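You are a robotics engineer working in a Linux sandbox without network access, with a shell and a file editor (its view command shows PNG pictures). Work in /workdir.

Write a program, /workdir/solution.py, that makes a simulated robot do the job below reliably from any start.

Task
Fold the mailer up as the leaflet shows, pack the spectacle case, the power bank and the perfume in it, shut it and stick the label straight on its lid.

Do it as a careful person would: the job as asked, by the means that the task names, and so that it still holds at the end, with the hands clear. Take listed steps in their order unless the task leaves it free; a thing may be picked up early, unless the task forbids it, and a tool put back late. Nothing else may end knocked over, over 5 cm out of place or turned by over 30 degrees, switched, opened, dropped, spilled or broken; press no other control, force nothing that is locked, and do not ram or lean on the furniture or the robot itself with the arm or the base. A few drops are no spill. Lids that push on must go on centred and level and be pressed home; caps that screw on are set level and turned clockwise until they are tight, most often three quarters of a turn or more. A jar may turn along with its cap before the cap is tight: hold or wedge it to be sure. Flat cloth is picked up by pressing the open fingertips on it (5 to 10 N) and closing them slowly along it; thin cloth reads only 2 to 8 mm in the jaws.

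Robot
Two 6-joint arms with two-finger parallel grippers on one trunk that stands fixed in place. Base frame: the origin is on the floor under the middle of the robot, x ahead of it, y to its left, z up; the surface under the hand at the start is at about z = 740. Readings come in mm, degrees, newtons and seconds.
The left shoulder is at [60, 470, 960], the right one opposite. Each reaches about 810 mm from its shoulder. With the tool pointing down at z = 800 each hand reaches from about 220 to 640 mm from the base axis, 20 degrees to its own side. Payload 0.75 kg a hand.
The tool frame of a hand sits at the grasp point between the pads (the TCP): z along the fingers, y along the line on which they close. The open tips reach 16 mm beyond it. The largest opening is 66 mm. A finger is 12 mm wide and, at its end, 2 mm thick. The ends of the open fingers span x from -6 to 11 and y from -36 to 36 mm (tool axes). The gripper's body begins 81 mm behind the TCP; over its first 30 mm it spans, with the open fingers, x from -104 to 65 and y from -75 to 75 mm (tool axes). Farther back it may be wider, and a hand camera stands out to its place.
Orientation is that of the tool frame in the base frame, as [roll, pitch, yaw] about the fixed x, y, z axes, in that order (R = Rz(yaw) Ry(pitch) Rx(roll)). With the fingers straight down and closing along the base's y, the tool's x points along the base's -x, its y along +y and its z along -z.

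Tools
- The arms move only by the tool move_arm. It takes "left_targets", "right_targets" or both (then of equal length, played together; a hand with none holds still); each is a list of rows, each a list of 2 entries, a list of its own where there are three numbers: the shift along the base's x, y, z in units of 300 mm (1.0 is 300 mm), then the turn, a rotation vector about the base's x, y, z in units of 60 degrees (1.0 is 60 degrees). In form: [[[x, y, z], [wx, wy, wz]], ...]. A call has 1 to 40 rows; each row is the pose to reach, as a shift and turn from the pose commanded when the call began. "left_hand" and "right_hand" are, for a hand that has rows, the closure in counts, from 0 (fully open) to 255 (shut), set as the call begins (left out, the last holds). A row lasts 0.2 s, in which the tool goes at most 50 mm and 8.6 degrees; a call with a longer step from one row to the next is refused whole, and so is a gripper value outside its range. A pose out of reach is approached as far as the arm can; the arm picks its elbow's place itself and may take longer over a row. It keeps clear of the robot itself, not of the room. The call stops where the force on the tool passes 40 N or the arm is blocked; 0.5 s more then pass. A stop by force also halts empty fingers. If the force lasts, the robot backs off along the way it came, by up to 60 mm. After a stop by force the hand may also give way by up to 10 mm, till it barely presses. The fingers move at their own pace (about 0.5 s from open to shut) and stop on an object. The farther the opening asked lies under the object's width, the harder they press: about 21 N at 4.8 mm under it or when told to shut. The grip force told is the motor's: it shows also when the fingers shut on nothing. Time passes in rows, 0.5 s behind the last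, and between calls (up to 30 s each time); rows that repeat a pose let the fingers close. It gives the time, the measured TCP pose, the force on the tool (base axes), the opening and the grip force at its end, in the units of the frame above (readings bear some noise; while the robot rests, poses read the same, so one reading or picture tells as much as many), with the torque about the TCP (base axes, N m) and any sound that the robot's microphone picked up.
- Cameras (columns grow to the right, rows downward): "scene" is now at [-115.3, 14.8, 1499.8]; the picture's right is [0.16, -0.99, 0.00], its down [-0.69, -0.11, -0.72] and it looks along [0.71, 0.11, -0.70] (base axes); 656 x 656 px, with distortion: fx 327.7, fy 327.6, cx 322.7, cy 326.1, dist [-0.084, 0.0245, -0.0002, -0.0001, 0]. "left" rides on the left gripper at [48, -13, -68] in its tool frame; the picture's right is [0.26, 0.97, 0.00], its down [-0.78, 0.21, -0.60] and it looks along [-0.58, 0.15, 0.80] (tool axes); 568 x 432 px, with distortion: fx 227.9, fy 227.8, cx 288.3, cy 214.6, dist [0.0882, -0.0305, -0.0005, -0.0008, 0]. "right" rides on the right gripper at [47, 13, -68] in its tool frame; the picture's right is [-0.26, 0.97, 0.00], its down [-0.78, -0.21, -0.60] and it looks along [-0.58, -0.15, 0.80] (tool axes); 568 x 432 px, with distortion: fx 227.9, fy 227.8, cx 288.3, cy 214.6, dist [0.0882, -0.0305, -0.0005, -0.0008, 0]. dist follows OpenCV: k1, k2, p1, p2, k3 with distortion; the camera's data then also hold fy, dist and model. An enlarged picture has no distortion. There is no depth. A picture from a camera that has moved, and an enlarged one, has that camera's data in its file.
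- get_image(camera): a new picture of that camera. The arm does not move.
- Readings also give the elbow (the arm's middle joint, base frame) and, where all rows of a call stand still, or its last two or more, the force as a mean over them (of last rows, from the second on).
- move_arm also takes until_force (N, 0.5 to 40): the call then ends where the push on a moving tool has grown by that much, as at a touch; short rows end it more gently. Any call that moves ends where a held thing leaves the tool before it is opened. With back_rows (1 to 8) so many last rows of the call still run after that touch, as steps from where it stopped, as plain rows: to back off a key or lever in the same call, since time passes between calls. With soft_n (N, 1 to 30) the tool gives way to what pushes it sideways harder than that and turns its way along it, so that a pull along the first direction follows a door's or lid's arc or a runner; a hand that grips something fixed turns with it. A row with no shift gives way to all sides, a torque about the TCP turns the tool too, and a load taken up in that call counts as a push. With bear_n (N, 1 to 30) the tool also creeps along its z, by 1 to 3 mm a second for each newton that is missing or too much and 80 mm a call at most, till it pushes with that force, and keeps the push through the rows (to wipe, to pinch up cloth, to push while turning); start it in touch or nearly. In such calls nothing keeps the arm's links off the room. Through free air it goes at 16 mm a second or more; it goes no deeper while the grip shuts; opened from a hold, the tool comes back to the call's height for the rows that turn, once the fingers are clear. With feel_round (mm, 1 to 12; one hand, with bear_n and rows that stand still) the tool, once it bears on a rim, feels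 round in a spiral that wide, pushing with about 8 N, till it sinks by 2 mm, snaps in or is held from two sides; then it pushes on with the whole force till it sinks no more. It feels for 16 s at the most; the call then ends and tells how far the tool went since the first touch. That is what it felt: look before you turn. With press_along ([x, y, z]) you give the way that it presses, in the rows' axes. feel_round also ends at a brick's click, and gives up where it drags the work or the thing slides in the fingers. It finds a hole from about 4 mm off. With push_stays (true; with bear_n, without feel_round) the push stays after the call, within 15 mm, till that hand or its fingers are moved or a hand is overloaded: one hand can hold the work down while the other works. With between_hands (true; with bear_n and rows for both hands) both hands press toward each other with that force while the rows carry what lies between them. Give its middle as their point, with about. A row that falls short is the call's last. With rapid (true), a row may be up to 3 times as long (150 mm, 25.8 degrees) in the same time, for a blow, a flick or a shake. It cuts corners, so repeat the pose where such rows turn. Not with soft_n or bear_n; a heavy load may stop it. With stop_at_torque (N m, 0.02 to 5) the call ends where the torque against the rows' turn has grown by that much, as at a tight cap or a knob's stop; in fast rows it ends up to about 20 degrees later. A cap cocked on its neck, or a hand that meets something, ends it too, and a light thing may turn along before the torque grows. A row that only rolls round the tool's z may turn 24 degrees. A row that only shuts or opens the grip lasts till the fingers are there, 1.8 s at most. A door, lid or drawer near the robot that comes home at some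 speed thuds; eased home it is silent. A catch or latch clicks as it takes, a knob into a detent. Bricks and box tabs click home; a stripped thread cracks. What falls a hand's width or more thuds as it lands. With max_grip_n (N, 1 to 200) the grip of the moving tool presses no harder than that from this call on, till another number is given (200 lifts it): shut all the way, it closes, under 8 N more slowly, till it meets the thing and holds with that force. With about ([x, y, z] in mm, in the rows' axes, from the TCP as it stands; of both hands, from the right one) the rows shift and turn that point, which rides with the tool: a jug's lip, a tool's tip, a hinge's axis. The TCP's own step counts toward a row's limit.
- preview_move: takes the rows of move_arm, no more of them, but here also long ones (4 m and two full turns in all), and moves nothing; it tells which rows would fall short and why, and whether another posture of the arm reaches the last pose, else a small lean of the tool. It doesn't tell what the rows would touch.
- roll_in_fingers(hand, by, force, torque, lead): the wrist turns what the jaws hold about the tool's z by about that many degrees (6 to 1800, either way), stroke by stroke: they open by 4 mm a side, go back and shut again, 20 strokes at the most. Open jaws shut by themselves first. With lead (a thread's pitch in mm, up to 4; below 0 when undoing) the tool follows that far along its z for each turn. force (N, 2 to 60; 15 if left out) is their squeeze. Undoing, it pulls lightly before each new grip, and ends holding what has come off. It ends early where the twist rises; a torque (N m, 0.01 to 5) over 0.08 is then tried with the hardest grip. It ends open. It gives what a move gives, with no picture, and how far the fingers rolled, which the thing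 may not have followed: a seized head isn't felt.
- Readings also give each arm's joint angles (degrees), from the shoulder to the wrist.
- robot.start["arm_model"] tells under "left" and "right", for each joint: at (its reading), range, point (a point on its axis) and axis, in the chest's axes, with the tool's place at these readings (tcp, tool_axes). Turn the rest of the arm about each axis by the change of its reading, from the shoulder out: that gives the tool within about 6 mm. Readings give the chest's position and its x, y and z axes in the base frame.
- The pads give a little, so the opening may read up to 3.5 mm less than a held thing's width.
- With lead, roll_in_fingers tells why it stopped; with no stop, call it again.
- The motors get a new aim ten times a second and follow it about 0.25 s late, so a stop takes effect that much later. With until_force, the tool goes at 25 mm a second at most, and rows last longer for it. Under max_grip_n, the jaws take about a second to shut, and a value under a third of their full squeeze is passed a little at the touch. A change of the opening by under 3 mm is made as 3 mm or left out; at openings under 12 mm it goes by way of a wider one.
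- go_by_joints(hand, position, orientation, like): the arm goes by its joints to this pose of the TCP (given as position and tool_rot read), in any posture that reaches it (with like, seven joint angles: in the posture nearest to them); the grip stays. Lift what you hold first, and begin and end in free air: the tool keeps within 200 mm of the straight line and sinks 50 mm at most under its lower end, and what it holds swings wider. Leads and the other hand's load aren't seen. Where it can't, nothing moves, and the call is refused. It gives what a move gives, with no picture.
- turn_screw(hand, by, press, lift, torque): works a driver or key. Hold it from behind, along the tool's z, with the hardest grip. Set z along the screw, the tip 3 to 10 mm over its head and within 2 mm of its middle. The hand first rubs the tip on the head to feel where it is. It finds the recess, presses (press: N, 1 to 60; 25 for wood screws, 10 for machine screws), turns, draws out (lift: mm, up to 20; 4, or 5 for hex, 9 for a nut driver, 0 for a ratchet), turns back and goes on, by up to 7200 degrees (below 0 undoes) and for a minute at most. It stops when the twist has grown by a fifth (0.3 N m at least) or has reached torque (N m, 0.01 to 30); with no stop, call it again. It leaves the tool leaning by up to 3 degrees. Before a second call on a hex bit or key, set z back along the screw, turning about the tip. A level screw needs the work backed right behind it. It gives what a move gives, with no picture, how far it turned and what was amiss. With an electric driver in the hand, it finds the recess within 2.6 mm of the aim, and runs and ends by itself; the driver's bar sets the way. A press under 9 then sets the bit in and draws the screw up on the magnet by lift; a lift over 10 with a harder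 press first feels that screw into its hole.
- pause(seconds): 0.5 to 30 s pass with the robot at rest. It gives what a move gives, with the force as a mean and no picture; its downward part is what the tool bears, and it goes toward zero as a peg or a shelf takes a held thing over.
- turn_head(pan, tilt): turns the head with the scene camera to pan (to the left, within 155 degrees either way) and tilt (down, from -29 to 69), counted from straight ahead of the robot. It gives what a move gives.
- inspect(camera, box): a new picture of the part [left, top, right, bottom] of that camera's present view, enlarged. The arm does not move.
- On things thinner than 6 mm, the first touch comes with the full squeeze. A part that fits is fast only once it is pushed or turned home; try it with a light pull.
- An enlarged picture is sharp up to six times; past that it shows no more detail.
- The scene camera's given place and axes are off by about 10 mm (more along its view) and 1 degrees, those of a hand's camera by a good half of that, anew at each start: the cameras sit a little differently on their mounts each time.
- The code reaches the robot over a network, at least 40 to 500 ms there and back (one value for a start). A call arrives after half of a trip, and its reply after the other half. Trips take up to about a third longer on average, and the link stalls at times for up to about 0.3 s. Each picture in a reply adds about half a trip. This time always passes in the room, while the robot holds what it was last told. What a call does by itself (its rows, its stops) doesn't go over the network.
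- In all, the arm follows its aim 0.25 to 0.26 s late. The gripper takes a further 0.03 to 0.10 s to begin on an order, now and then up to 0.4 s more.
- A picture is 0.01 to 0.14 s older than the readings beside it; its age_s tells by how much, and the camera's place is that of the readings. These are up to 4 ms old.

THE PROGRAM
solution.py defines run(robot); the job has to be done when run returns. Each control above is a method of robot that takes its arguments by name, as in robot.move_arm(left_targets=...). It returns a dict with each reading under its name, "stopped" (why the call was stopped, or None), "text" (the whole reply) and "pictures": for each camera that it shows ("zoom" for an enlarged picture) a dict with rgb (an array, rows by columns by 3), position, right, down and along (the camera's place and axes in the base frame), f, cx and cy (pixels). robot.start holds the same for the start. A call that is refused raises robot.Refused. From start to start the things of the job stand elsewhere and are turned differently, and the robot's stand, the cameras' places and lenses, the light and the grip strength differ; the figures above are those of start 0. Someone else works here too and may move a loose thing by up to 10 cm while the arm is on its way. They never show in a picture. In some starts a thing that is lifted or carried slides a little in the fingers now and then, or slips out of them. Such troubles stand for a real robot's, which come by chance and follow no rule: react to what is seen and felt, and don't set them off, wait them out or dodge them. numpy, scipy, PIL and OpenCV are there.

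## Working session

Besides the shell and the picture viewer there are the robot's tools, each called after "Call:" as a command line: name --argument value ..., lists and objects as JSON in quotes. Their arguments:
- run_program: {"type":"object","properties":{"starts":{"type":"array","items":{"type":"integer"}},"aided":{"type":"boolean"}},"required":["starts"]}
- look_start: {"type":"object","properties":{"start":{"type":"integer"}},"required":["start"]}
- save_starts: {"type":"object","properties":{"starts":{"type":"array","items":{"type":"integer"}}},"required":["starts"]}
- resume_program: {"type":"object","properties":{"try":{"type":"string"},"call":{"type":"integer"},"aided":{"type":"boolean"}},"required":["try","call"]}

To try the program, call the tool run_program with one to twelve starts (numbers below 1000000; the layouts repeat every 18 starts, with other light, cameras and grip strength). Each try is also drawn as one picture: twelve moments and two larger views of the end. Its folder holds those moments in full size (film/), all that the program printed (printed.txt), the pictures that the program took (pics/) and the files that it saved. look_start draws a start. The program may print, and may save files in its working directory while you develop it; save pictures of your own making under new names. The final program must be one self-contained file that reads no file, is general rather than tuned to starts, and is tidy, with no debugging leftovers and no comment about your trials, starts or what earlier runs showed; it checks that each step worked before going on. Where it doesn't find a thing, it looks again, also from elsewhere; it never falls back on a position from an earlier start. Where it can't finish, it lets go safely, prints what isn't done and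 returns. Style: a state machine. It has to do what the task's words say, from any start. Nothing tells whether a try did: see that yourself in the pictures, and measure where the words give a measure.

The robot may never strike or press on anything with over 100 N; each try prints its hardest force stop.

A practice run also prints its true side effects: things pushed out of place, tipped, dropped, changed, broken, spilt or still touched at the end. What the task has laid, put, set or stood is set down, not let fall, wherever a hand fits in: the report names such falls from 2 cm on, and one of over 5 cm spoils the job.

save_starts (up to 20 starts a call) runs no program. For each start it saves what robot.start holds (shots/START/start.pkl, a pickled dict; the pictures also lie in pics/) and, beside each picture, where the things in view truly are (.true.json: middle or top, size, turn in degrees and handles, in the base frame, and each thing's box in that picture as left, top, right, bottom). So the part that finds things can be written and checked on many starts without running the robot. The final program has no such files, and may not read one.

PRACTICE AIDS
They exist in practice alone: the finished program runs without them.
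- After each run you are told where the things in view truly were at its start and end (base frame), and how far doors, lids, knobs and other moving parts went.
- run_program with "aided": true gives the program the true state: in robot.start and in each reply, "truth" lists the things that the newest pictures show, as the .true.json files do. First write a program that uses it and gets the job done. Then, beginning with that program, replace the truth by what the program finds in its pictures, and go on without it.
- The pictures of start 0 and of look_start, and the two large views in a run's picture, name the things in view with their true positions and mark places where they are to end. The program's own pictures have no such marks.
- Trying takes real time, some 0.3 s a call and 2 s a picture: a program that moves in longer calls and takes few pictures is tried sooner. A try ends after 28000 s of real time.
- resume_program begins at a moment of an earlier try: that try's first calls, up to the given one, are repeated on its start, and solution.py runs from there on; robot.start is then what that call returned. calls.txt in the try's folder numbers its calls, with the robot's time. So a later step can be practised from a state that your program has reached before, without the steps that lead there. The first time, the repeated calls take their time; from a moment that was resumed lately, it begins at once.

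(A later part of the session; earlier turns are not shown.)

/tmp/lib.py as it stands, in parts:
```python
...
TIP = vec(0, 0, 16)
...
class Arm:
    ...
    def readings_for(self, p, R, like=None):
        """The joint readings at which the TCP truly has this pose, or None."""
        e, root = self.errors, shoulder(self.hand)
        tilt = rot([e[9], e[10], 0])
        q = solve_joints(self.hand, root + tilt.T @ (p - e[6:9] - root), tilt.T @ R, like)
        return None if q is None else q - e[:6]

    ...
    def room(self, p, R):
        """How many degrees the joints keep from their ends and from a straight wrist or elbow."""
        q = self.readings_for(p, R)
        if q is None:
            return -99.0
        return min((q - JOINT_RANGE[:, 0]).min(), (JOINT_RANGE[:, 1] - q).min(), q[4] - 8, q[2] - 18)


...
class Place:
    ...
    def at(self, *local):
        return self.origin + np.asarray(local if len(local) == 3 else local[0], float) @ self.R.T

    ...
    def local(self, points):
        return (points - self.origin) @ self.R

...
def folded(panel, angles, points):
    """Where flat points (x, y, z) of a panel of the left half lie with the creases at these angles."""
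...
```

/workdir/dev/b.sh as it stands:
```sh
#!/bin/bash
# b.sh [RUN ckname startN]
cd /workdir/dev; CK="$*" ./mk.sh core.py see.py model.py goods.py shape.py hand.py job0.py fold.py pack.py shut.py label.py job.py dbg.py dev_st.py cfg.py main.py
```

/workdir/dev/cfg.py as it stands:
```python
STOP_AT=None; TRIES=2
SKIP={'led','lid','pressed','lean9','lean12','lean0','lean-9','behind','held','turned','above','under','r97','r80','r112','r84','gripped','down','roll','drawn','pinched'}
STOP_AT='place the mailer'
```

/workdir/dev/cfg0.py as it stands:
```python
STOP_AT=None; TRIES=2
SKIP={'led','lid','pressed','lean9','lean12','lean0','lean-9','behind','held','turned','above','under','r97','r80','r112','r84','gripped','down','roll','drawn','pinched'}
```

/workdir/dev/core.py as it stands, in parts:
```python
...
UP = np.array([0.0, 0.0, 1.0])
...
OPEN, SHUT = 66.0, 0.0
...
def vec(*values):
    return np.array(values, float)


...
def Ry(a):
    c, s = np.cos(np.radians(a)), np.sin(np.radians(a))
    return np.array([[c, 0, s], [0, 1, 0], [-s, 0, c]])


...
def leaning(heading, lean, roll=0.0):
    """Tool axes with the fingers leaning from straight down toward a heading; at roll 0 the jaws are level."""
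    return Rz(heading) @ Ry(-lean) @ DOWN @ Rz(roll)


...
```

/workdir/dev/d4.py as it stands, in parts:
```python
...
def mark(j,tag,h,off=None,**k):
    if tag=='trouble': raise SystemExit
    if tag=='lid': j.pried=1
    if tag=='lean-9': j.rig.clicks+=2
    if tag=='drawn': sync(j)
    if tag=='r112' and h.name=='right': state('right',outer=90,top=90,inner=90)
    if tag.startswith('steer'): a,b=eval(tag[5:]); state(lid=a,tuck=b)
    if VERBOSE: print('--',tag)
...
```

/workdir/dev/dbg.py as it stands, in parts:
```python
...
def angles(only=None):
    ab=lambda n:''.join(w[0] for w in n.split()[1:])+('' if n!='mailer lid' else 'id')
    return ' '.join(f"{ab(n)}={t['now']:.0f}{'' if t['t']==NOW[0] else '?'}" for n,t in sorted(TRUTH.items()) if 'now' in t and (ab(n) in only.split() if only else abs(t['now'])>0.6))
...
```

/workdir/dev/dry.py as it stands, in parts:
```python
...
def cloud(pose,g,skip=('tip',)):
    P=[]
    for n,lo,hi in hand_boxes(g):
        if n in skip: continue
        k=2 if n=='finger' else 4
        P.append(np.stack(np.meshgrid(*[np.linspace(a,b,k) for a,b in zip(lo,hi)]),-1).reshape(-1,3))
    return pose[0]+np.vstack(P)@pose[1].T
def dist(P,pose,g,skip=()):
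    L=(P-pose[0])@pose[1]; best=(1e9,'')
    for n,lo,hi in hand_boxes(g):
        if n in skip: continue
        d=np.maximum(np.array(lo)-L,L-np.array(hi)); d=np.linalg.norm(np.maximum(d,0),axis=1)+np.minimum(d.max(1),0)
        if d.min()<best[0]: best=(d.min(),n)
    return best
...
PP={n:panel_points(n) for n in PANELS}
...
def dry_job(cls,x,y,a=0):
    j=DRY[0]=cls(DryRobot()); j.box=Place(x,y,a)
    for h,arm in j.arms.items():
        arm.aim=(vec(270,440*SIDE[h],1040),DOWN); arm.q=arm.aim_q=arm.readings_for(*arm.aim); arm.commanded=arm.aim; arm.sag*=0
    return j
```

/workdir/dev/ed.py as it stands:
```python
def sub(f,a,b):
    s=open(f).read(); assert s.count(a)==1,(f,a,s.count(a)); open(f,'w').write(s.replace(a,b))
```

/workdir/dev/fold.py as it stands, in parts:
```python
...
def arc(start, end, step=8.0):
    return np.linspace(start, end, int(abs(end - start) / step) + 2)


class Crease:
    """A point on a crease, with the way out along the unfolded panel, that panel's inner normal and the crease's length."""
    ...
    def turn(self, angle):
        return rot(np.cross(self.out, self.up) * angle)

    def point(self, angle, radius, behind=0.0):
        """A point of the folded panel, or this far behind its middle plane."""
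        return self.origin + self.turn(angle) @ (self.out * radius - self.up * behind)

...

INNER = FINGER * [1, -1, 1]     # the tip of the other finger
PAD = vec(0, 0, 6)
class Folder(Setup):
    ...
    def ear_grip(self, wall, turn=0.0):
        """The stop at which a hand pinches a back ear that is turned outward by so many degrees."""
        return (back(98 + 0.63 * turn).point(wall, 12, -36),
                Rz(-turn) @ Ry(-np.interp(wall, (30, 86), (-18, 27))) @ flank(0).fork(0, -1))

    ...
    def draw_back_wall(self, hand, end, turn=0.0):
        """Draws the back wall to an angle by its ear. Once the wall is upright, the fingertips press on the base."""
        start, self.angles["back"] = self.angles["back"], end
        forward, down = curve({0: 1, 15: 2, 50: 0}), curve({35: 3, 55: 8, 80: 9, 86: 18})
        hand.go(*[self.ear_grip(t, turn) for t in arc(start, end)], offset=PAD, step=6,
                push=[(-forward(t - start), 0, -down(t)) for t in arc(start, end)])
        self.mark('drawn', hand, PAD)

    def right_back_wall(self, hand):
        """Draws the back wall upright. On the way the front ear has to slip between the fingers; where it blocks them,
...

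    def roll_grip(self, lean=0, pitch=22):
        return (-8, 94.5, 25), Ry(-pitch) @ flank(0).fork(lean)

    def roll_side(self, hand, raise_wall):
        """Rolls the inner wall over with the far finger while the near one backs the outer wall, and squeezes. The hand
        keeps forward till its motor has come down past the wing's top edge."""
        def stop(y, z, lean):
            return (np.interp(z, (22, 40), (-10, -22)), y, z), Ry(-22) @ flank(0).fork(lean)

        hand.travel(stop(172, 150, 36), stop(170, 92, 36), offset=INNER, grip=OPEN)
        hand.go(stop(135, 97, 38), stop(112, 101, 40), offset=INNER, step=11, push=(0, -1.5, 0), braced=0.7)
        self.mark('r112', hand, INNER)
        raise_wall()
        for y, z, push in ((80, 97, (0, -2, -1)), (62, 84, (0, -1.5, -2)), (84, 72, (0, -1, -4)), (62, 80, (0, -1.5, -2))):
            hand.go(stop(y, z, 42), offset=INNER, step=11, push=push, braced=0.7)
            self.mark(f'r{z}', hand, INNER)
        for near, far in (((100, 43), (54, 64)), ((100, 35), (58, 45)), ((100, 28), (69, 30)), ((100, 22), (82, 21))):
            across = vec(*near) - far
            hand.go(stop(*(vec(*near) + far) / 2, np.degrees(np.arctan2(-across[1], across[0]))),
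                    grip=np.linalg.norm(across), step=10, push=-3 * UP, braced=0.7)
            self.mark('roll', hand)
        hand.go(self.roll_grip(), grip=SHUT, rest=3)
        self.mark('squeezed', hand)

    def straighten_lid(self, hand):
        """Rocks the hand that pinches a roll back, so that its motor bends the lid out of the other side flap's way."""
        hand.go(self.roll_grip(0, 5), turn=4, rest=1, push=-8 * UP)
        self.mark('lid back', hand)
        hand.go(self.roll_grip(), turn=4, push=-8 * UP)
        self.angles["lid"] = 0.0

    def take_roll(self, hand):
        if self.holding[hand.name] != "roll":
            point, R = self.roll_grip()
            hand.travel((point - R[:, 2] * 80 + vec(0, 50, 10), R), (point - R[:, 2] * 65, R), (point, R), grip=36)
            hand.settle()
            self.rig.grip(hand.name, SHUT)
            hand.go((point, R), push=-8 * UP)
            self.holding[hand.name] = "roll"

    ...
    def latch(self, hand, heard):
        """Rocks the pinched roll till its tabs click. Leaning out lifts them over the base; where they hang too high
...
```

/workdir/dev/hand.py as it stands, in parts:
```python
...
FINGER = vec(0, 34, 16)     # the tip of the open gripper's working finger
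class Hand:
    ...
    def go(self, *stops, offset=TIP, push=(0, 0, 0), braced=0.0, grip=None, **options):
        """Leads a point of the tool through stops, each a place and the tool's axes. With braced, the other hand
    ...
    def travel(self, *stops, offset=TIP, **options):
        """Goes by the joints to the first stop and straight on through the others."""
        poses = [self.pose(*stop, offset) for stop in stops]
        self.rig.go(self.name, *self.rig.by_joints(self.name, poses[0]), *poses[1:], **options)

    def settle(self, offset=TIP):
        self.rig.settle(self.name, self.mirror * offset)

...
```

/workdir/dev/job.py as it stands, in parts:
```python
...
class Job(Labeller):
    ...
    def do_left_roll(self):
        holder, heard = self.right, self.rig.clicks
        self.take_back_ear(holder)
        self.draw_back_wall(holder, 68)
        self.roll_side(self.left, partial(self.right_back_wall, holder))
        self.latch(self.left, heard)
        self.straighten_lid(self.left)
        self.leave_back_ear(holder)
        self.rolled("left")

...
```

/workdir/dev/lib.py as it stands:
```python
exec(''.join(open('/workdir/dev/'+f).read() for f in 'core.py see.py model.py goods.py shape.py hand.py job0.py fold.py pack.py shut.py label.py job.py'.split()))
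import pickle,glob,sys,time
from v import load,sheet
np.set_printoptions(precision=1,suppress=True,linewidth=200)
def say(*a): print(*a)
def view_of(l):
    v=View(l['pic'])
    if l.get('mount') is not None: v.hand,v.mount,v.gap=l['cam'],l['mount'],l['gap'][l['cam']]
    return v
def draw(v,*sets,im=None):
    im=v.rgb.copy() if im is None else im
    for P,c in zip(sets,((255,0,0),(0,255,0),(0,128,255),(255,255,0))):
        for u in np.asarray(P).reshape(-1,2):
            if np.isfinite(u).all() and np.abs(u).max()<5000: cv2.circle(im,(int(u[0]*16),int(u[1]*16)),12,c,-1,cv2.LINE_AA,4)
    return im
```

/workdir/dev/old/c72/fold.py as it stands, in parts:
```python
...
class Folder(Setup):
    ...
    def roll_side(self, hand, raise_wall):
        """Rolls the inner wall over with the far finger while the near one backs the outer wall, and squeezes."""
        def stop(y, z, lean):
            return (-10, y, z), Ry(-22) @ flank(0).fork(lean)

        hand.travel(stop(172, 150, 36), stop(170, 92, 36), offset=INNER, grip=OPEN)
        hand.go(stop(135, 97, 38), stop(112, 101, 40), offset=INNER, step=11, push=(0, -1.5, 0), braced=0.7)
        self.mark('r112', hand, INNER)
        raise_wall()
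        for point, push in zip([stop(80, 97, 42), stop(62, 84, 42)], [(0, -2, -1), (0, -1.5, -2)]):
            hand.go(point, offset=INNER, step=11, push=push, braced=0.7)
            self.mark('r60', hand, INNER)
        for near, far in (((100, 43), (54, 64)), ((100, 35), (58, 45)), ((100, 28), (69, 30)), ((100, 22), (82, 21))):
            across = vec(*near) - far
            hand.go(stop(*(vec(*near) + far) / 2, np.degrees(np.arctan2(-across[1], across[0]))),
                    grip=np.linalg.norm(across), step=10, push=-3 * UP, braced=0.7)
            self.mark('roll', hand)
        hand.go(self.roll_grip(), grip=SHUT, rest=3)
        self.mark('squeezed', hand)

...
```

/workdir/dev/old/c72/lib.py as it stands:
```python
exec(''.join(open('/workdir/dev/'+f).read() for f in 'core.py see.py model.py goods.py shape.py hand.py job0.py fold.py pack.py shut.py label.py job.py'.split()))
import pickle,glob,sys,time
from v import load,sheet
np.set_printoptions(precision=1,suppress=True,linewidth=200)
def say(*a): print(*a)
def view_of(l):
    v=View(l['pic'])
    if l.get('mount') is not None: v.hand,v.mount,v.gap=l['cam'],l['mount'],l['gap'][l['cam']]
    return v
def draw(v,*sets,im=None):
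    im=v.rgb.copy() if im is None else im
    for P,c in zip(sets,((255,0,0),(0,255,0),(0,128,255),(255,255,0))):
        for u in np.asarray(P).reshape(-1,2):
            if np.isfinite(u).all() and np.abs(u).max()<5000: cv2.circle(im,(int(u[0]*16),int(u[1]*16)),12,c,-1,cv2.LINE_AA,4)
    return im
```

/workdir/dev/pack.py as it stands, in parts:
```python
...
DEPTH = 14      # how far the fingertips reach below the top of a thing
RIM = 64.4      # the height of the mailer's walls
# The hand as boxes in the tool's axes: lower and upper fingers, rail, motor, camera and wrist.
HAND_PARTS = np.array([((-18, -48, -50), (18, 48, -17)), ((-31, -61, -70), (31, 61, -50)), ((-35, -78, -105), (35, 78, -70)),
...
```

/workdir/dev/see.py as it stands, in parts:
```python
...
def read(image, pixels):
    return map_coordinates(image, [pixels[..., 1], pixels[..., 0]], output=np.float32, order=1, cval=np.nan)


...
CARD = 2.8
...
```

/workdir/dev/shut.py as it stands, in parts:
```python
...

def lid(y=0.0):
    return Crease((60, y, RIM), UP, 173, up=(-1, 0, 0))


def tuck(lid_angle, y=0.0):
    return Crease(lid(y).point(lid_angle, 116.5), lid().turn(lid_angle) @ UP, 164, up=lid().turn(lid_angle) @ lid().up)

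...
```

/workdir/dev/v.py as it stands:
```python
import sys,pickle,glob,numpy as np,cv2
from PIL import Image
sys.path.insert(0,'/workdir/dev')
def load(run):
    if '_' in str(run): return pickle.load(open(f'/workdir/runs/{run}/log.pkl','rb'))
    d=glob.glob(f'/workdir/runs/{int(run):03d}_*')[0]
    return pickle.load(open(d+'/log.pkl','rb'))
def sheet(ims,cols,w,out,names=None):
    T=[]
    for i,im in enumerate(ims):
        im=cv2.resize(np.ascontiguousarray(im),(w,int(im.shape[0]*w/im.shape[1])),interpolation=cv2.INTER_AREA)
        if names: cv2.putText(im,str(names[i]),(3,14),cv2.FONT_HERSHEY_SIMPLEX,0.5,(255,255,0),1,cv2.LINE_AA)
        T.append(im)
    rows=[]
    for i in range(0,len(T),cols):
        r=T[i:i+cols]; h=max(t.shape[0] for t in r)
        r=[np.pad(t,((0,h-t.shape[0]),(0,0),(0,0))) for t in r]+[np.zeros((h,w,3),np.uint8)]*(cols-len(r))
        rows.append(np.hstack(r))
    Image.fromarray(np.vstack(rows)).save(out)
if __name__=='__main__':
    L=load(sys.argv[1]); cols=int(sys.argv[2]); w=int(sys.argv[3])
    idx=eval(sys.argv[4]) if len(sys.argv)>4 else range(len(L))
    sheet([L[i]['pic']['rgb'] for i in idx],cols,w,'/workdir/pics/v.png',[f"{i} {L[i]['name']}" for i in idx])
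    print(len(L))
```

View /workdir/pics/v.png

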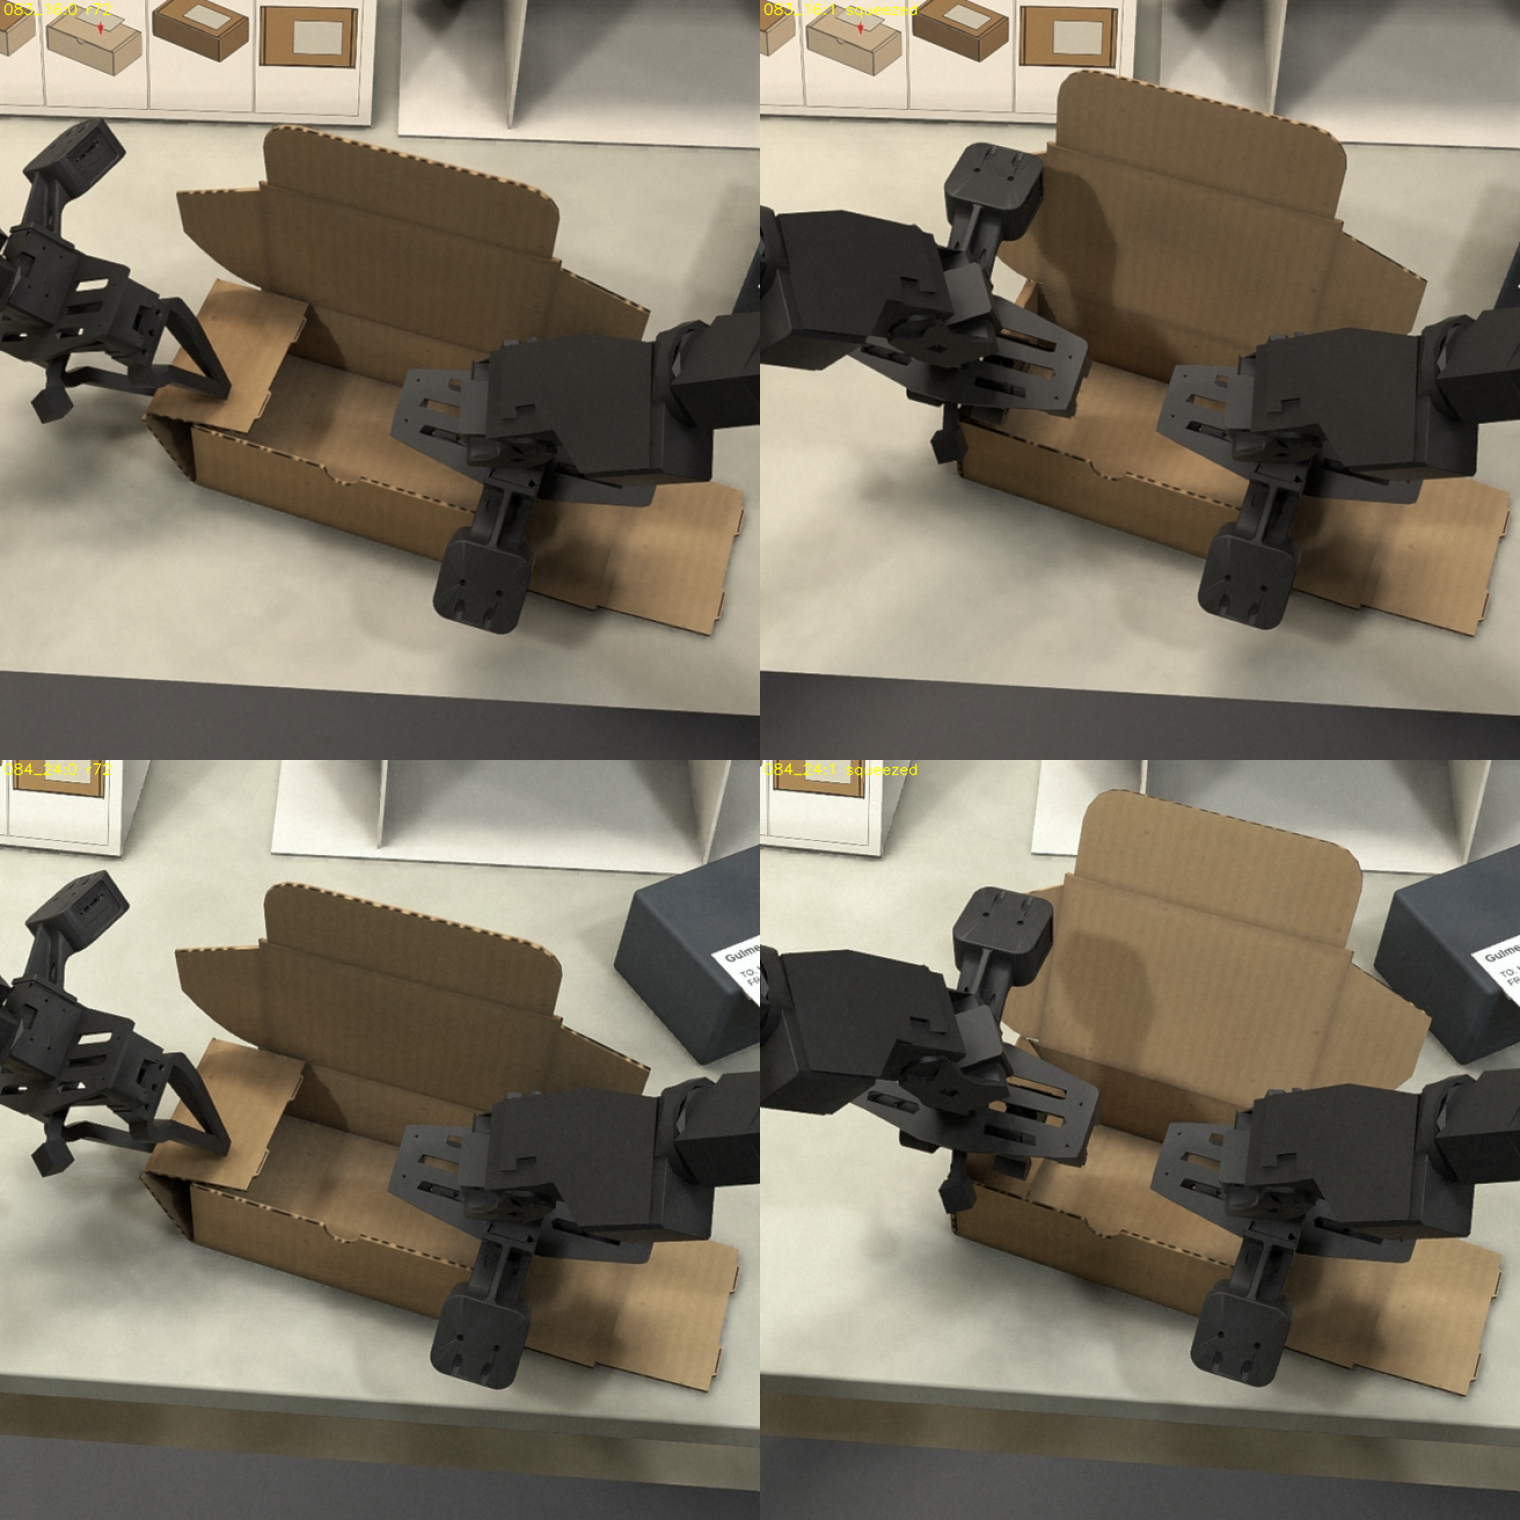

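```bash
cd /workdir/dev && python3 - <<'E'
from ed import sub
sub('fold.py','return (np.interp(z, (22, 40), (-10, -22)), y, z), Ry(-22)','return (-10, y, z), Ry(-22)')
sub('fold.py',''' and squeezes. The hand
        keeps forward till its motor has come down past the wing's top edge."""''',''' and squeezes."""''')
s=open('fold.py').read()
a=s.index('    def straighten_lid'); b=s.index('    def take_roll')
s=s[:a]+s[b:]
s=s.replace('''    def roll_grip(self''','''    def straighten_lid(self, hand):
        """Bends the lid back from the upright wall: while it leans forward, its wings trap the side flaps."""
        def stop(t):
            return lid(25).point(t, 95, -CARD / 2), leaning(-55, 55, -90)

        hand.travel((stop(30)[0] + vec(-10, 130, 30), stop(30)[1]), stop(30), grip=SHUT)
        hand.settle()
        hand.go(*map(stop, arc(20, -26)), step=12, rest=1, push=(1, 0, 0), braced=0.7)
        self.mark('lid back', hand)
        hand.go(stop(0), stop(25), step=20, braced=0.7)
        self.mark('lid free', hand)
        hand.go((stop(30)[0] + vec(-10, 130, 30), stop(30)[1]))
        self.angles["lid"] = -5.0

    def roll_grip(self''')
s=s.replace('''INNER = FINGER * [1, -1, 1]''','''def lid(y=0.0):
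    return Crease((60, y, RIM), UP, 173, up=(-1, 0, 0))


RIM = 64.4                      # the height of the mailer's walls
INNER = FINGER * [1, -1, 1]''')
open('fold.py','w').write(s)
sub('shut.py','''def lid(y=0.0):
    return Crease((60, y, RIM), UP, 173, up=(-1, 0, 0))


''','')
sub('pack.py',"RIM = 64.4      # the height of the mailer's walls\n",'')
sub('job.py','''        self.draw_back_wall(holder, 68)
''','''        self.right_back_wall(holder)
        self.straighten_lid(self.left)
        self.draw_back_wall(holder, 68)
''')
sub('job.py','''        self.latch(self.left, heard)
        self.straighten_lid(self.left)
''','''        self.latch(self.left, heard)
''')
E
for R in "-55, 55, -90" "-55, 55, 180" "-55, 55, 90" "-55, 45, -135" "-45, 60, -90"; do echo "== $R"; sed -i -E "s/(point\(t, 95, -CARD \/ 2\), leaning\()[^)]*/\1$R/" fold.py; python3 d4.py v | sed -n '/## roll the left wall/,/r112/p' | cut -c1-170 | grep -E "straighten|roll_side|reach"; done
```

```text
== -55, 55, -90
straighten_lid:1457 l n=12 [ 11.  25. 146.] [ 45.  25. 106.  97.  21. -24.] 
straighten_lid:1459 l n=14 [100.  25. 150.] [40. 37. 83. 71. 27.  2.] l.lid/finger=-9 l.tuck/rail=-16 l.wing/rail=-8
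straighten_lid:1461 l n=6 [ 19.  25. 150.] [ 44.  26. 104.  94.  22. -20.] l.lid/finger=-6 l.tuck/rail=-8
straighten_lid:1463 l n=4 [  1. 155. 176.] [ 27.  14. 118.  86.  35. -24.] 
roll_side:1474 l n=10 [ -3. 198.  73.] [ 22.  26. 113.  69.  36. -57.] 
roll_side:1475 l n=7 [ -2. 138.  81.] [ 29.  28. 110.  74.  36. -56.] 
== -55, 55, 180
straighten_lid:1457 l n=22 [ 11.  25. 146.] [ 45.  25. 106.  97.  21.  66.] 
straighten_lid:1459 l n=14 [100.  25. 150.] [40. 37. 83. 71. 27. 92.] l.lid/finger=-7 l.tuck/rail=-13
straighten_lid:1461 l n=6 [ 19.  25. 150.] [ 44.  26. 104.  94.  22.  70.] l.tuck/rail=-7
straighten_lid:1463 l n=4 [  1. 155. 176.] [ 27.  14. 118.  86.  35.  66.] 
roll_side:1474 l n=22 [ -3. 198.  73.] [ 22.  26. 113.  69.  36. -57.] 
roll_side:1475 l n=7 [ -2. 138.  81.] [ 29.  28. 110.  74.  36. -56.] 
== -55, 55, 90
straighten_lid:1457 l n=46 [ 11.  25. 146.] [ 45.  25. 106.  97.  21. 156.] 
TROUBLE roll the left wall: the left hand does not reach
== -55, 45, -135
straighten_lid:1457 l n=19 [ 11.  25. 146.] [46. 25. 99. 53. 22. 66.] 
straighten_lid:1459 l n=14 [100.  25. 150.] [41. 38. 75. 40. 33. 77.] l.lid/finger=-6 l.tuck/rail=-17
straighten_lid:1461 l n=6 [ 19.  25. 150.] [46. 26. 97. 50. 23. 68.] l.lid/finger=-7 l.tuck/rail=-12
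straighten_lid:1463 l n=4 [  1. 155. 176.] [ 29.  13. 112.  59.  33.  48.] 
roll_side:1474 l n=18 [ -3. 198.  73.] [ 22.  26. 113.  69.  36. -57.] 
roll_side:1475 l n=7 [ -2. 138.  81.] [ 29.  28. 110.  74.  36. -56.] 
== -45, 60, -90
straighten_lid:1457 l n=18 [ 11.  25. 146.] [ 48.  24. 111. 144.  18. -61.] 
straighten_lid:1459 l n=14 [100.  25. 150.] [ 43.  35.  90. 104.  16. -24.] l.lid/finger=-9 l.tuck/rail=-14 l.wing/finger=-9
straighten_lid:1461 l n=6 [ 19.  25. 150.] [ 48.  25. 110. 140.  18. -58.] l.lid/finger=-7 l.tuck/finger=-7
straighten_lid:1463 l n=4 [  1. 155. 176.] [ 30.  12. 125. 113.  29. -43.] 
roll_side:1474 l n=12 [ -3. 198.  73.] [ 22.  26. 113.  69.  36. -57.] 
roll_side:1475 l n=7 [ -2. 138.  81.] [ 29.  28. 110.  74.  36. -56.] 
```

```bash
cd /workdir/dev && cat > t50.py <<'E'
exec(open('lib.py').read()); exec(open('dry.py').read())
j=dry_job(Job,390,-5,-16); L,Rr=j.left,j.right
other=Rr.pose(*j.ear_grip(88),PAD); res=[]
for Y in (30,50):
  for hd,ln,rl in product(range(-70,31,20),(25,35,45,55,65),range(-180,180,30)):
    R=leaning(hd,ln,rl); out=[]
    for t in (25,10,-26):
        pose=L.pose(lid(Y).point(t,95,-1.4),R); q=L.arm.readings_for(*pose)
        P=j.box.local(cloud(pose,0)); c=lid(); tt=min(t,10)
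        n=c.turn(tt)@c.up; r=(P-c.origin)@(c.turn(tt)@c.out); d=(P-c.origin)@n
        tip=j.box.local(pose[0]+pose[1]@TIP); far=np.linalg.norm(P-tip,axis=1)
        m=(r<178)&(far>30)
        out.append((d[m].min(),dist(cloud(pose,0),other,2)[0],L.arm.room(*pose),q))
    sc=min(min(o[0] for o in out)*2,min(o[1] for o in out)-20,min(o[2] for o in out)*1.5)
    res.append((sc,Y,hd,ln,rl,[round(min(o[k] for o in out)) for k in range(3)],out[1][3]))
res.sort(key=lambda r:-r[0])
for r in res[:14]: print(*r)
E
python3 t50.py
```

```text
16.887435330496338 50 -10 65 -90 [10, 37, 20] [  59.   28.  106. -114.   33. -137.]
11.721197425710926 50 -10 65 -30 [9, 35, 8] [  59.   28.  106. -114.   33.  163.]
11.227482537910106 50 -10 65 -150 [8, 31, 20] [  59.   28.  106. -114.   33.  -77.]
11.227482537910106 50 -10 65 30 [8, 31, 20] [  59.   28.  106. -114.   33.  103.]
11.133869119405269 30 -10 65 -90 [10, 31, 21] [  61.   30.  102. -109.   34. -141.]
10.515778463834158 50 -10 55 -120 [5, 37, 15] [  58.   26.  101.  -85.   26. -136.]
10.515778463834087 30 -10 55 -120 [5, 32, 17] [  60.   28.   97.  -81.   28. -139.]
8.578488128404164 50 -10 65 -180 [9, 29, 20] [  59.   28.  106. -114.   33.  -47.]
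8.578488128404157 50 -10 65 0 [9, 29, 20] [  59.   28.  106. -114.   33.  133.]
8.136432752425796 50 -10 55 -180 [4, 42, 15] [ 58.  26. 101. -85.  26. -76.]
8.136432752425796 50 -10 55 0 [4, 42, 15] [ 58.  26. 101. -85.  26. 104.]
7.5800859300173675 50 -10 55 -30 [4, 38, 15] [ 58.  26. 101. -85.  26. 134.]
7.5800859300173675 50 -10 55 150 [4, 38, 15] [ 58.  26. 101. -85.  26. -46.]
5.734694782628125 50 10 55 -60 [5, 26, 7] [ 64.  33.  89. -70.  48. 163.]
```

```bash
cd /workdir/dev && sed -i -E "s/(point\(t, 95, -CARD \/ 2\), leaning\()[^)]*/\1-55, 55, -90/" fold.py && python3 - <<'E'
exec(open('lib.py').read()); exec(open('dry.py').read())
j=dry_job(Job,390,-5,-16); L=j.left
for t,la in ((30,10),(10,10),(-10,-10),(-26,-26)):
    pose=L.pose(lid(25).point(t,95,-1.4),leaning(-55,55,-90)); S={'back':90,'lid':la}
    print(t,[(n,*[round(x) if not isinstance(x,str) else x for x in dist(j.box.at(folded(n,S,PP[n])),pose,0,('tip','finger'))]) for n in('lid','tuck','wing')])
E
(cat cfg0.py; echo "STOP_AT='place the mailer'; SKIP-={'r80','roll'}") > cfg.py; ./b.sh 082_start16:12 082_start24:12
```

```text
30 [('lid', 45, 'rail'), ('tuck', 17, 'rail'), ('wing', 38, 'block')]
10 [('lid', 31, 'rail'), ('tuck', 6, 'rail'), ('wing', 29, 'rail')]
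-10 [('lid', 35, 'rail'), ('tuck', 18, 'rail'), ('wing', 30, 'rail')]
-26 [('lid', 39, 'rail'), ('tuck', 36, 'rail'), ('wing', 28, 'rail')]
resume 082_start16 call 313
resume 082_start24 call 325
```

Call:
resume_program --try "082_start16" --call 313 --aided true

```text
start 16: the program ran to its end; ended at 780 s after 119 calls; force stops 0; side effects: none; picture: runs/086_start16/film.png
truly, at the start (base frame, mm): mailer middle [349.0, 13.0, 741.0], turned -66.0 degrees; spectacle case middle [306.0, 339.0, 753.0], turned 79.0 degrees; mailer inside top [353.0, 15.0, 743.0], turned -66.0 degrees; power bank middle [329.0, 466.0, 750.0], turned -4.0 degrees; perfume middle [436.0, 431.0, 753.0], turned 30.0 degrees; label middle [488.0, -305.0, 815.0], turned -113.0 degrees; mailer right outer wall middle [402.0, -106.0, 741.0], turned to -0.0 degrees (shut 90.0, open 0.0); mailer front wall middle [267.0, -23.0, 741.0], turned to 0.0 degrees (shut 90.0, open 0.0); mailer right front ear middle [316.0, -134.0, 741.0], turned to -0.0 degrees (shut 90.0, open 0.0); mailer right wall top middle [416.0, -138.0, 741.0], turned to 0.0 degrees (shut 90.0, open 0.0); mailer back wall middle [432.0, 50.0, 741.0], turned to -0.0 degrees (shut 90.0, open 0.0); mailer right back ear middle [480.0, -62.0, 741.0], turned to 0.0 degrees (shut 90.0, open 0.0); mailer right inner wall middle [429.0, -169.0, 741.0], turned to 0.0 degrees (shut 90.0, open 0.0); mailer left outer wall middle [297.0, 132.0, 741.0], turned to -0.0 degrees (shut 90.0, open 0.0); mailer left front ear middle [219.0, 88.0, 741.0], turned to -0.0 degrees (shut 90.0, open 0.0); mailer left back ear middle [382.0, 160.0, 741.0], turned to 0.0 degrees (shut 90.0, open 0.0)
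truly, at the end (base frame, mm): mailer middle [378.0, -1.0, 773.0], turned -116.0 degrees; spectacle case middle [306.0, 339.0, 753.0], turned 79.0 degrees; mailer inside top [382.0, -3.0, 772.0], turned -116.0 degrees; power bank middle [329.0, 466.0, 750.0], turned -4.0 degrees; perfume middle [436.0, 431.0, 753.0], turned 30.0 degrees; label middle [488.0, -305.0, 815.0], turned -113.0 degrees; mailer right inner wall middle [290.0, -180.0, 773.0], turned to -0.0 degrees (shut 90.0, open 0.0); label feeder middle [534.0, -324.0, 777.0], turned -113.0 degrees; mailer right wall top middle [305.0, -149.0, 773.0], turned to 0.2 degrees (shut 90.0, open 0.0); mailer right back ear middle [404.0, -122.0, 772.0], turned to 86.8 degrees (shut 90.0, open 0.0); mailer left wall top middle [465.0, 111.0, 817.0], turned to 28.7 degrees (shut 90.0, open 0.0); mailer right lid wing middle [482.0, -176.0, 747.0], turned to 0.1 degrees (shut 90.0, open 0.0); mailer left front ear middle [410.0, 91.0, 817.0], turned to 87.5 degrees (shut 90.0, open 0.0); mailer right outer wall middle [321.0, -118.0, 773.0], turned to 0.1 degrees (shut 90.0, open 0.0); mailer right front ear middle [324.0, -81.0, 818.0], turned to 87.8 degrees (shut 90.0, open 0.0); mailer left outer wall middle [442.0, 99.0, 793.0], turned to 51.3 degrees (shut 90.0, open 0.0)
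truly, parts that move: mailer right outer wall turns from 90 (shut) to 0 (open) degrees: -0 at the start, -0 to 1.1 on the way, 0.1 at the end; mailer front wall turns from 90 (shut) to 0 (open) degrees: 0 at the start, 0 to 90.6 on the way, 86.8 at the end; mailer right front ear turns from 90 (shut) to 0 (open) degrees: -0 at the start, -0 to 88.2 on the way, 87.8 at the end; mailer right wall top turns from 90 (shut) to 0 (open) degrees: 0 at the start, 0 to 0.2 on the way, 0.2 at the end; mailer back wall turns from 90 (shut) to 0 (open) degrees: -0 at the start, -0 to 92.2 on the way, 39.3 at the end; mailer right back ear turns from 90 (shut) to 0 (open) degrees: 0 at the start, 0 to 89.8 on the way, 86.8 at the end; mailer right inner wall turns from 90 (shut) to 0 (open) degrees: 0 at the start, 0 to 0 on the way, -0 at the end; mailer left outer wall turns from 90 (shut) to 0 (open) degrees: -0 at the start, -0 to 90.5 on the way, 51.3 at the end
Stopped, as the left wall's tabs do not click. Not done: roll the left wall, raise the right flap, roll the right wall, place the mailer, pack the power bank, pack the perfume, pack the spectacle case, fold the left wing, fold the right wing, fold the tuck, shut the lid, peel the label, lay the label, press the label on.
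```

Call:
resume_program --try "082_start24" --call 325 --aided true

```text
start 24: the program ran to its end; ended at 739 s after 120 calls; force stops 0; side effects: none; picture: runs/087_start24/film.png
truly, at the start (base frame, mm): mailer middle [369.0, 126.0, 741.0], turned -71.0 degrees; spectacle case middle [462.0, 477.0, 753.0], turned -73.0 degrees; mailer inside top [373.0, 127.0, 743.0], turned -71.0 degrees; power bank middle [581.0, 508.0, 750.0], turned 36.0 degrees; perfume middle [414.0, 356.0, 753.0], turned 7.0 degrees; label middle [566.0, -286.0, 815.0], turned -59.0 degrees; mailer right front ear middle [324.0, -17.0, 741.0], turned to -0.0 degrees (shut 90.0, open 0.0); mailer front wall middle [284.0, 97.0, 741.0], turned to 0.0 degrees (shut 90.0, open 0.0); mailer right outer wall middle [411.0, 3.0, 741.0], turned to -0.0 degrees (shut 90.0, open 0.0); mailer right wall top middle [422.0, -30.0, 741.0], turned to 0.0 degrees (shut 90.0, open 0.0); mailer right inner wall middle [433.0, -62.0, 741.0], turned to 0.0 degrees (shut 90.0, open 0.0); mailer left front ear middle [246.0, 212.0, 741.0], turned to -0.0 degrees (shut 90.0, open 0.0); mailer left inner wall middle [306.0, 315.0, 741.0], turned to 0.0 degrees (shut 90.0, open 0.0); mailer right back ear middle [493.0, 40.0, 741.0], turned to 0.0 degrees (shut 90.0, open 0.0); mailer left wall top middle [317.0, 282.0, 741.0], turned to 0.0 degrees (shut 90.0, open 0.0); mailer back wall middle [455.0, 155.0, 741.0], turned to -0.0 degrees (shut 90.0, open 0.0)
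truly, at the end (base frame, mm): mailer middle [388.0, -8.0, 742.0], turned -106.0 degrees; spectacle case middle [462.0, 477.0, 753.0], turned -73.0 degrees; mailer inside top [392.0, -9.0, 743.0], turned -106.0 degrees; perfume middle [414.0, 356.0, 753.0], turned 7.0 degrees; label middle [566.0, -286.0, 815.0], turned -59.0 degrees; mailer right inner wall middle [332.0, -199.0, 742.0], turned to -0.0 degrees (shut 90.0, open 0.0); mailer left wall top middle [427.0, 125.0, 794.0], turned to 41.8 degrees (shut 90.0, open 0.0); mailer right lid wing middle [507.0, -158.0, 813.0], turned to 0.1 degrees (shut 90.0, open 0.0); mailer right wall top middle [341.0, -166.0, 742.0], turned to 0.1 degrees (shut 90.0, open 0.0); mailer left inner wall middle [419.0, 98.0, 809.0], turned to 63.8 degrees (shut 90.0, open 0.0); mailer right back ear middle [423.0, -117.0, 781.0], turned to 88.5 degrees (shut 90.0, open 0.0); mailer right outer wall middle [351.0, -132.0, 742.0], turned to 0.4 degrees (shut 90.0, open 0.0); mailer left outer wall middle [421.0, 106.0, 766.0], turned to 50.5 degrees (shut 90.0, open 0.0); mailer left front ear middle [383.0, 94.0, 772.0], turned to 87.6 degrees (shut 90.0, open 0.0); mailer right front ear middle [329.0, -90.0, 772.0], turned to 88.2 degrees (shut 90.0, open 0.0); label feeder middle [609.0, -260.0, 777.0], turned -59.0 degrees
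truly, parts that move: mailer right front ear turns from 90 (shut) to 0 (open) degrees: -0 at the start, -0 to 88.3 on the way, 88.2 at the end; mailer front wall turns from 90 (shut) to 0 (open) degrees: 0 at the start, 0 to 90.2 on the way, 90 at the end; mailer right outer wall turns from 90 (shut) to 0 (open) degrees: -0 at the start, -0 to 0.6 on the way, 0.4 at the end; mailer right wall top turns from 90 (shut) to 0 (open) degrees: 0 at the start, 0 to 0.2 on the way, 0.1 at the end; mailer right inner wall turns from 90 (shut) to 0 (open) degrees: 0 at the start, 0 to 0 on the way, -0 at the end; mailer left front ear turns from 90 (shut) to 0 (open) degrees: -0 at the start, -0 to 90 on the way, 87.6 at the end; mailer left inner wall turns from 90 (shut) to 0 (open) degrees: 0 at the start, 0 to 113.5 on the way, 63.8 at the end; mailer right back ear turns from 90 (shut) to 0 (open) degrees: 0 at the start, 0 to 90.1 on the way, 88.5 at the end
Stopped, as the left wall's tabs do not click. Not done: roll the left wall, raise the right flap, roll the right wall, place the mailer, pack the power bank, pack the perfume, pack the spectacle case, fold the left wing, fold the right wing, fold the tuck, shut the lid, peel the label, lay the label, press the label on.
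```

```bash
cd /workdir/dev && for d in 086_start16 087_start24; do echo "== $d"; sed 's/[a-z]*=[-0-9]*? //g' ../runs/$d/out.txt | cut -c1-170 | grep -v TEXT | head -26; done
```

```text
== 086_start16
## 12 roll the left wall 578.0 bw=34 liw=21 lwt=36 lid=7 rbe=90 rfe=88
   drawn r [22.8 98.2 14.4] F [-1.3 -1.6 18.9] g 1.9
   lid back 0 l [ 98.2  22.2 151.8] F [-7.1  1.7  3. ] g 0.0 bw=92 llw=2 lid=-27 rbe=87 rfe=88 [388.  -8. -18.] t 0
   lid free 1 l [ 19.9  25.  149. ] F [ 3.5 -2.8 -2.1] g 0.0 bw=92 llw=2 lid=-11 rbe=87 rfe=88 [388.  -8. -18.] t 0
   drawn r [26.  99.3 22.1] F [-0.5 -0.6 -0.4] g 1.9
   r112 l [-11.5 109.8 101. ] F [-3.2  1.4  1.4] g 65.5
   drawn r [ 24.1 101.1  13.1] F [ 0.7  2.6 24.2] g 1.9
   r97 l [-12.   77.3  95.9] F [-3.5  1.9  1.9] g 65.5
   r84 l [-11.6  61.   82.2] F [-4.   2.4  3.7] g 65.5
   r72 2 l [-11.2  81.2  70.8] F [ 2.1 -1.7  3.4] g 65.8 bw=92 lbe=89 lfe=88 liw=38 low=60 lwt=76 rbe=88 rfe=88 [389. -11. -18.] t 0
   r80 3 l [-11.8  61.7  77.1] F [-0.3  0.8 -2. ] g 65.5 lbe=89 lfe=89 liw=32 llw=2 low=74 lwt=67 rbe=88 rfe=88 [389. -11. -18.] t 0
   roll 4 l [-3.9 85.3 59.9] F [-1.8  3.4  5.7] g 50.7 lbe=89 lfe=89 liw=38 llw=2 low=74 lwt=69 rbe=88 rfe=88 [389. -11. -18.] t 0
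   roll 5 l [-3.3 79.  47.3] F [-0.9  0.2  9.5] g 44.1 fw=90 lbe=89 lfe=89 liw=117 low=84 lwt=11 rbe=88 rfe=88 [389. -11. -18.] t 0
   STOP 338 stopped in row 2 (left hand): the held thing left the tool; the commanded pose is now the measured one
   roll 6 l [-10.2  82.2  29.2] F [-2.9  0.5  1.1] g 31.5 fw=90 lbe=90 lfe=90 liw=110 low=88 lwt=44 rbe=88 rfe=88 [389. -11. -18.] t 0
   roll 7 l [-7.4 87.8 28.7] F [-4.5  1.   1.6] g 16.2 fw=90 lbe=90 lfe=90 liw=117 low=90 lwt=52 rbe=88 rfe=88 [390. -12. -18.] t 0
   squeezed 8 l [-6.7 89.6 29.1] F [ 4.2 -6.1 -5. ] g 7.9 fw=90 lbe=90 lfe=90 liw=122 low=90 lwt=58 rbe=88 rfe=88 [390. -12. -18.] t 0
   lean9 l [-5.4 88.5 33.9] F [ 5.6 -5.9 -0.5] g 10.7
   lean0 l [-6.1 90.  33.7] F [-2.6  0.5  4. ] g 7.9
   lean-9 l [-5.7 90.6 33.1] F [-6.5  3.6 13.3] g 9.6
   lean0 l [-5.8 89.8 32.7] F [ 4.2 -3.3  3.1] g 7.9
   lean12 l [-5.  88.  33.7] F [ 3.8 -5.3 -1.4] g 12.8
   lean0 l [-5.6 90.7 33.2] F [-5.9  3.8  7.3] g 7.9
   lean-9 l [-5.6 91.9 32.5] F [-3.5  2.8 11.3] g 9.8
   lean0 l [-5.2 90.9 32. ] F [ 5.6 -3.8  1.4] g 7.9
   lean12 l [-4.7 89.  34.3] F [ 4.2 -5.5 -0.6] g 12.6
== 087_start24
## 12 roll the left wall 550.9 bw=34 liw=19 lwt=36 lid=8 rbe=90 rfe=88
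   drawn r [24.  99.  12.7] F [ 1.3 -1.4 20.1] g 1.8
   lid back 0 l [ 97.1  21.6 154.6] F [-6.6  1.9  2.4] g 0.0 bw=92 lid=-28 rbe=90 rfe=88 [393.  -9. -16.] t 0
   lid free 1 l [ 18.8  24.8 150.1] F [ 3.8 -2.1 -2.6] g 0.0 bw=92 lid=-11 rbe=90 rfe=88 [393.  -9. -16.] t 0
   drawn r [26.1 99.1 22.2] F [-0.5  3.8  1. ] g 2.1
   r112 l [-11.5 110.2 105.1] F [-3.2  0.8  1.2] g 65.5
   drawn r [22.5 99.5 12.6] F [ 0.5  3.1 22.1] g 2.1
   r97 l [-14.   76.9 100.4] F [-2.5  1.3  1.3] g 65.5
   r84 l [-13.4  59.3  86.3] F [-3.7  2.3  3.6] g 65.8
   r72 2 l [-12.8  82.6  72.6] F [ 0.7 -0.5  3.5] g 65.8 lbe=88 lfe=88 liw=35 low=58 lwt=78 rbe=90 rfe=88 [391.  -9. -16.] t 0
   r80 3 l [-13.4  60.5  80.7] F [ 0.5  0.5 -1.7] g 65.5 lbe=89 lfe=89 liw=28 low=79 lwt=63 rbe=90 rfe=88 [391.  -9. -16.] t 0
   roll 4 l [-8.6 81.3 56.1] F [0.4 0.8 0.1] g 50.7 lbe=89 lfe=89 liw=34 low=81 lwt=72 rbe=90 rfe=88 [391.  -9. -16.] t 0
   roll 5 l [-8.1 80.3 44.5] F [-1.3  1.7  4.5] g 41.1 fw=90 lbe=89 lfe=89 liw=63 low=84 lwt=66 rbe=90 rfe=88 [391.  -9. -16.] t 0
   roll 6 l [-11.9  83.   31.5] F [-3.4  1.2  2.9] g 30.7 fw=90 lbe=90 lfe=89 liw=73 low=88 lwt=78 rbe=90 rfe=88 [391.  -9. -16.] t 0
   roll 7 l [-12.1  88.8  24.8] F [-2.8  0.7  2.8] g 18.2 fw=90 lbe=90 lfe=90 liw=91 low=89 lwt=78 rbe=90 rfe=88 [392.  -9. -16.] t 0
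   squeezed 8 l [-11.3  92.4  25.2] F [ 3.9 -6.4 -4.4] g 8.3 bw=91 lbe=90 lfe=90 liw=112 low=90 lwt=68 rbe=90 rfe=88 [392.  -9. -16.] t 0
   lean9 l [-11.3  91.8  26.6] F [ 7.  -7.3 -1.5] g 11.2
   lean0 l [-11.   93.1  26.3] F [-2.1  1.2  3.8] g 8.3
   lean-9 l [-11.1  93.9  25.4] F [-6.7  5.2 14. ] g 10.4
   lean0 l [-11.1  93.2  25.2] F [ 7.  -6.2  0.1] g 8.3
   lean12 l [-10.3  91.   27.3] F [ 6.1 -7.1 -2.3] g 13.5
   lean0 l [-10.4  94.1  26.3] F [-3.5  1.7  6. ] g 8.3
   lean-9 l [-10.3  94.8  25.8] F [-3.4  3.3 13.8] g 10.4
   lean0 l [-10.9  93.7  25.5] F [ 6.5 -4.6  1. ] g 8.3
   lean12 l [-10.8  91.5  27.3] F [ 7.9 -8.1 -0.2] g 13.5
   lean0 l [-10.4  94.   26.8] F [-3.6  2.5  5.8] g 8.3
```

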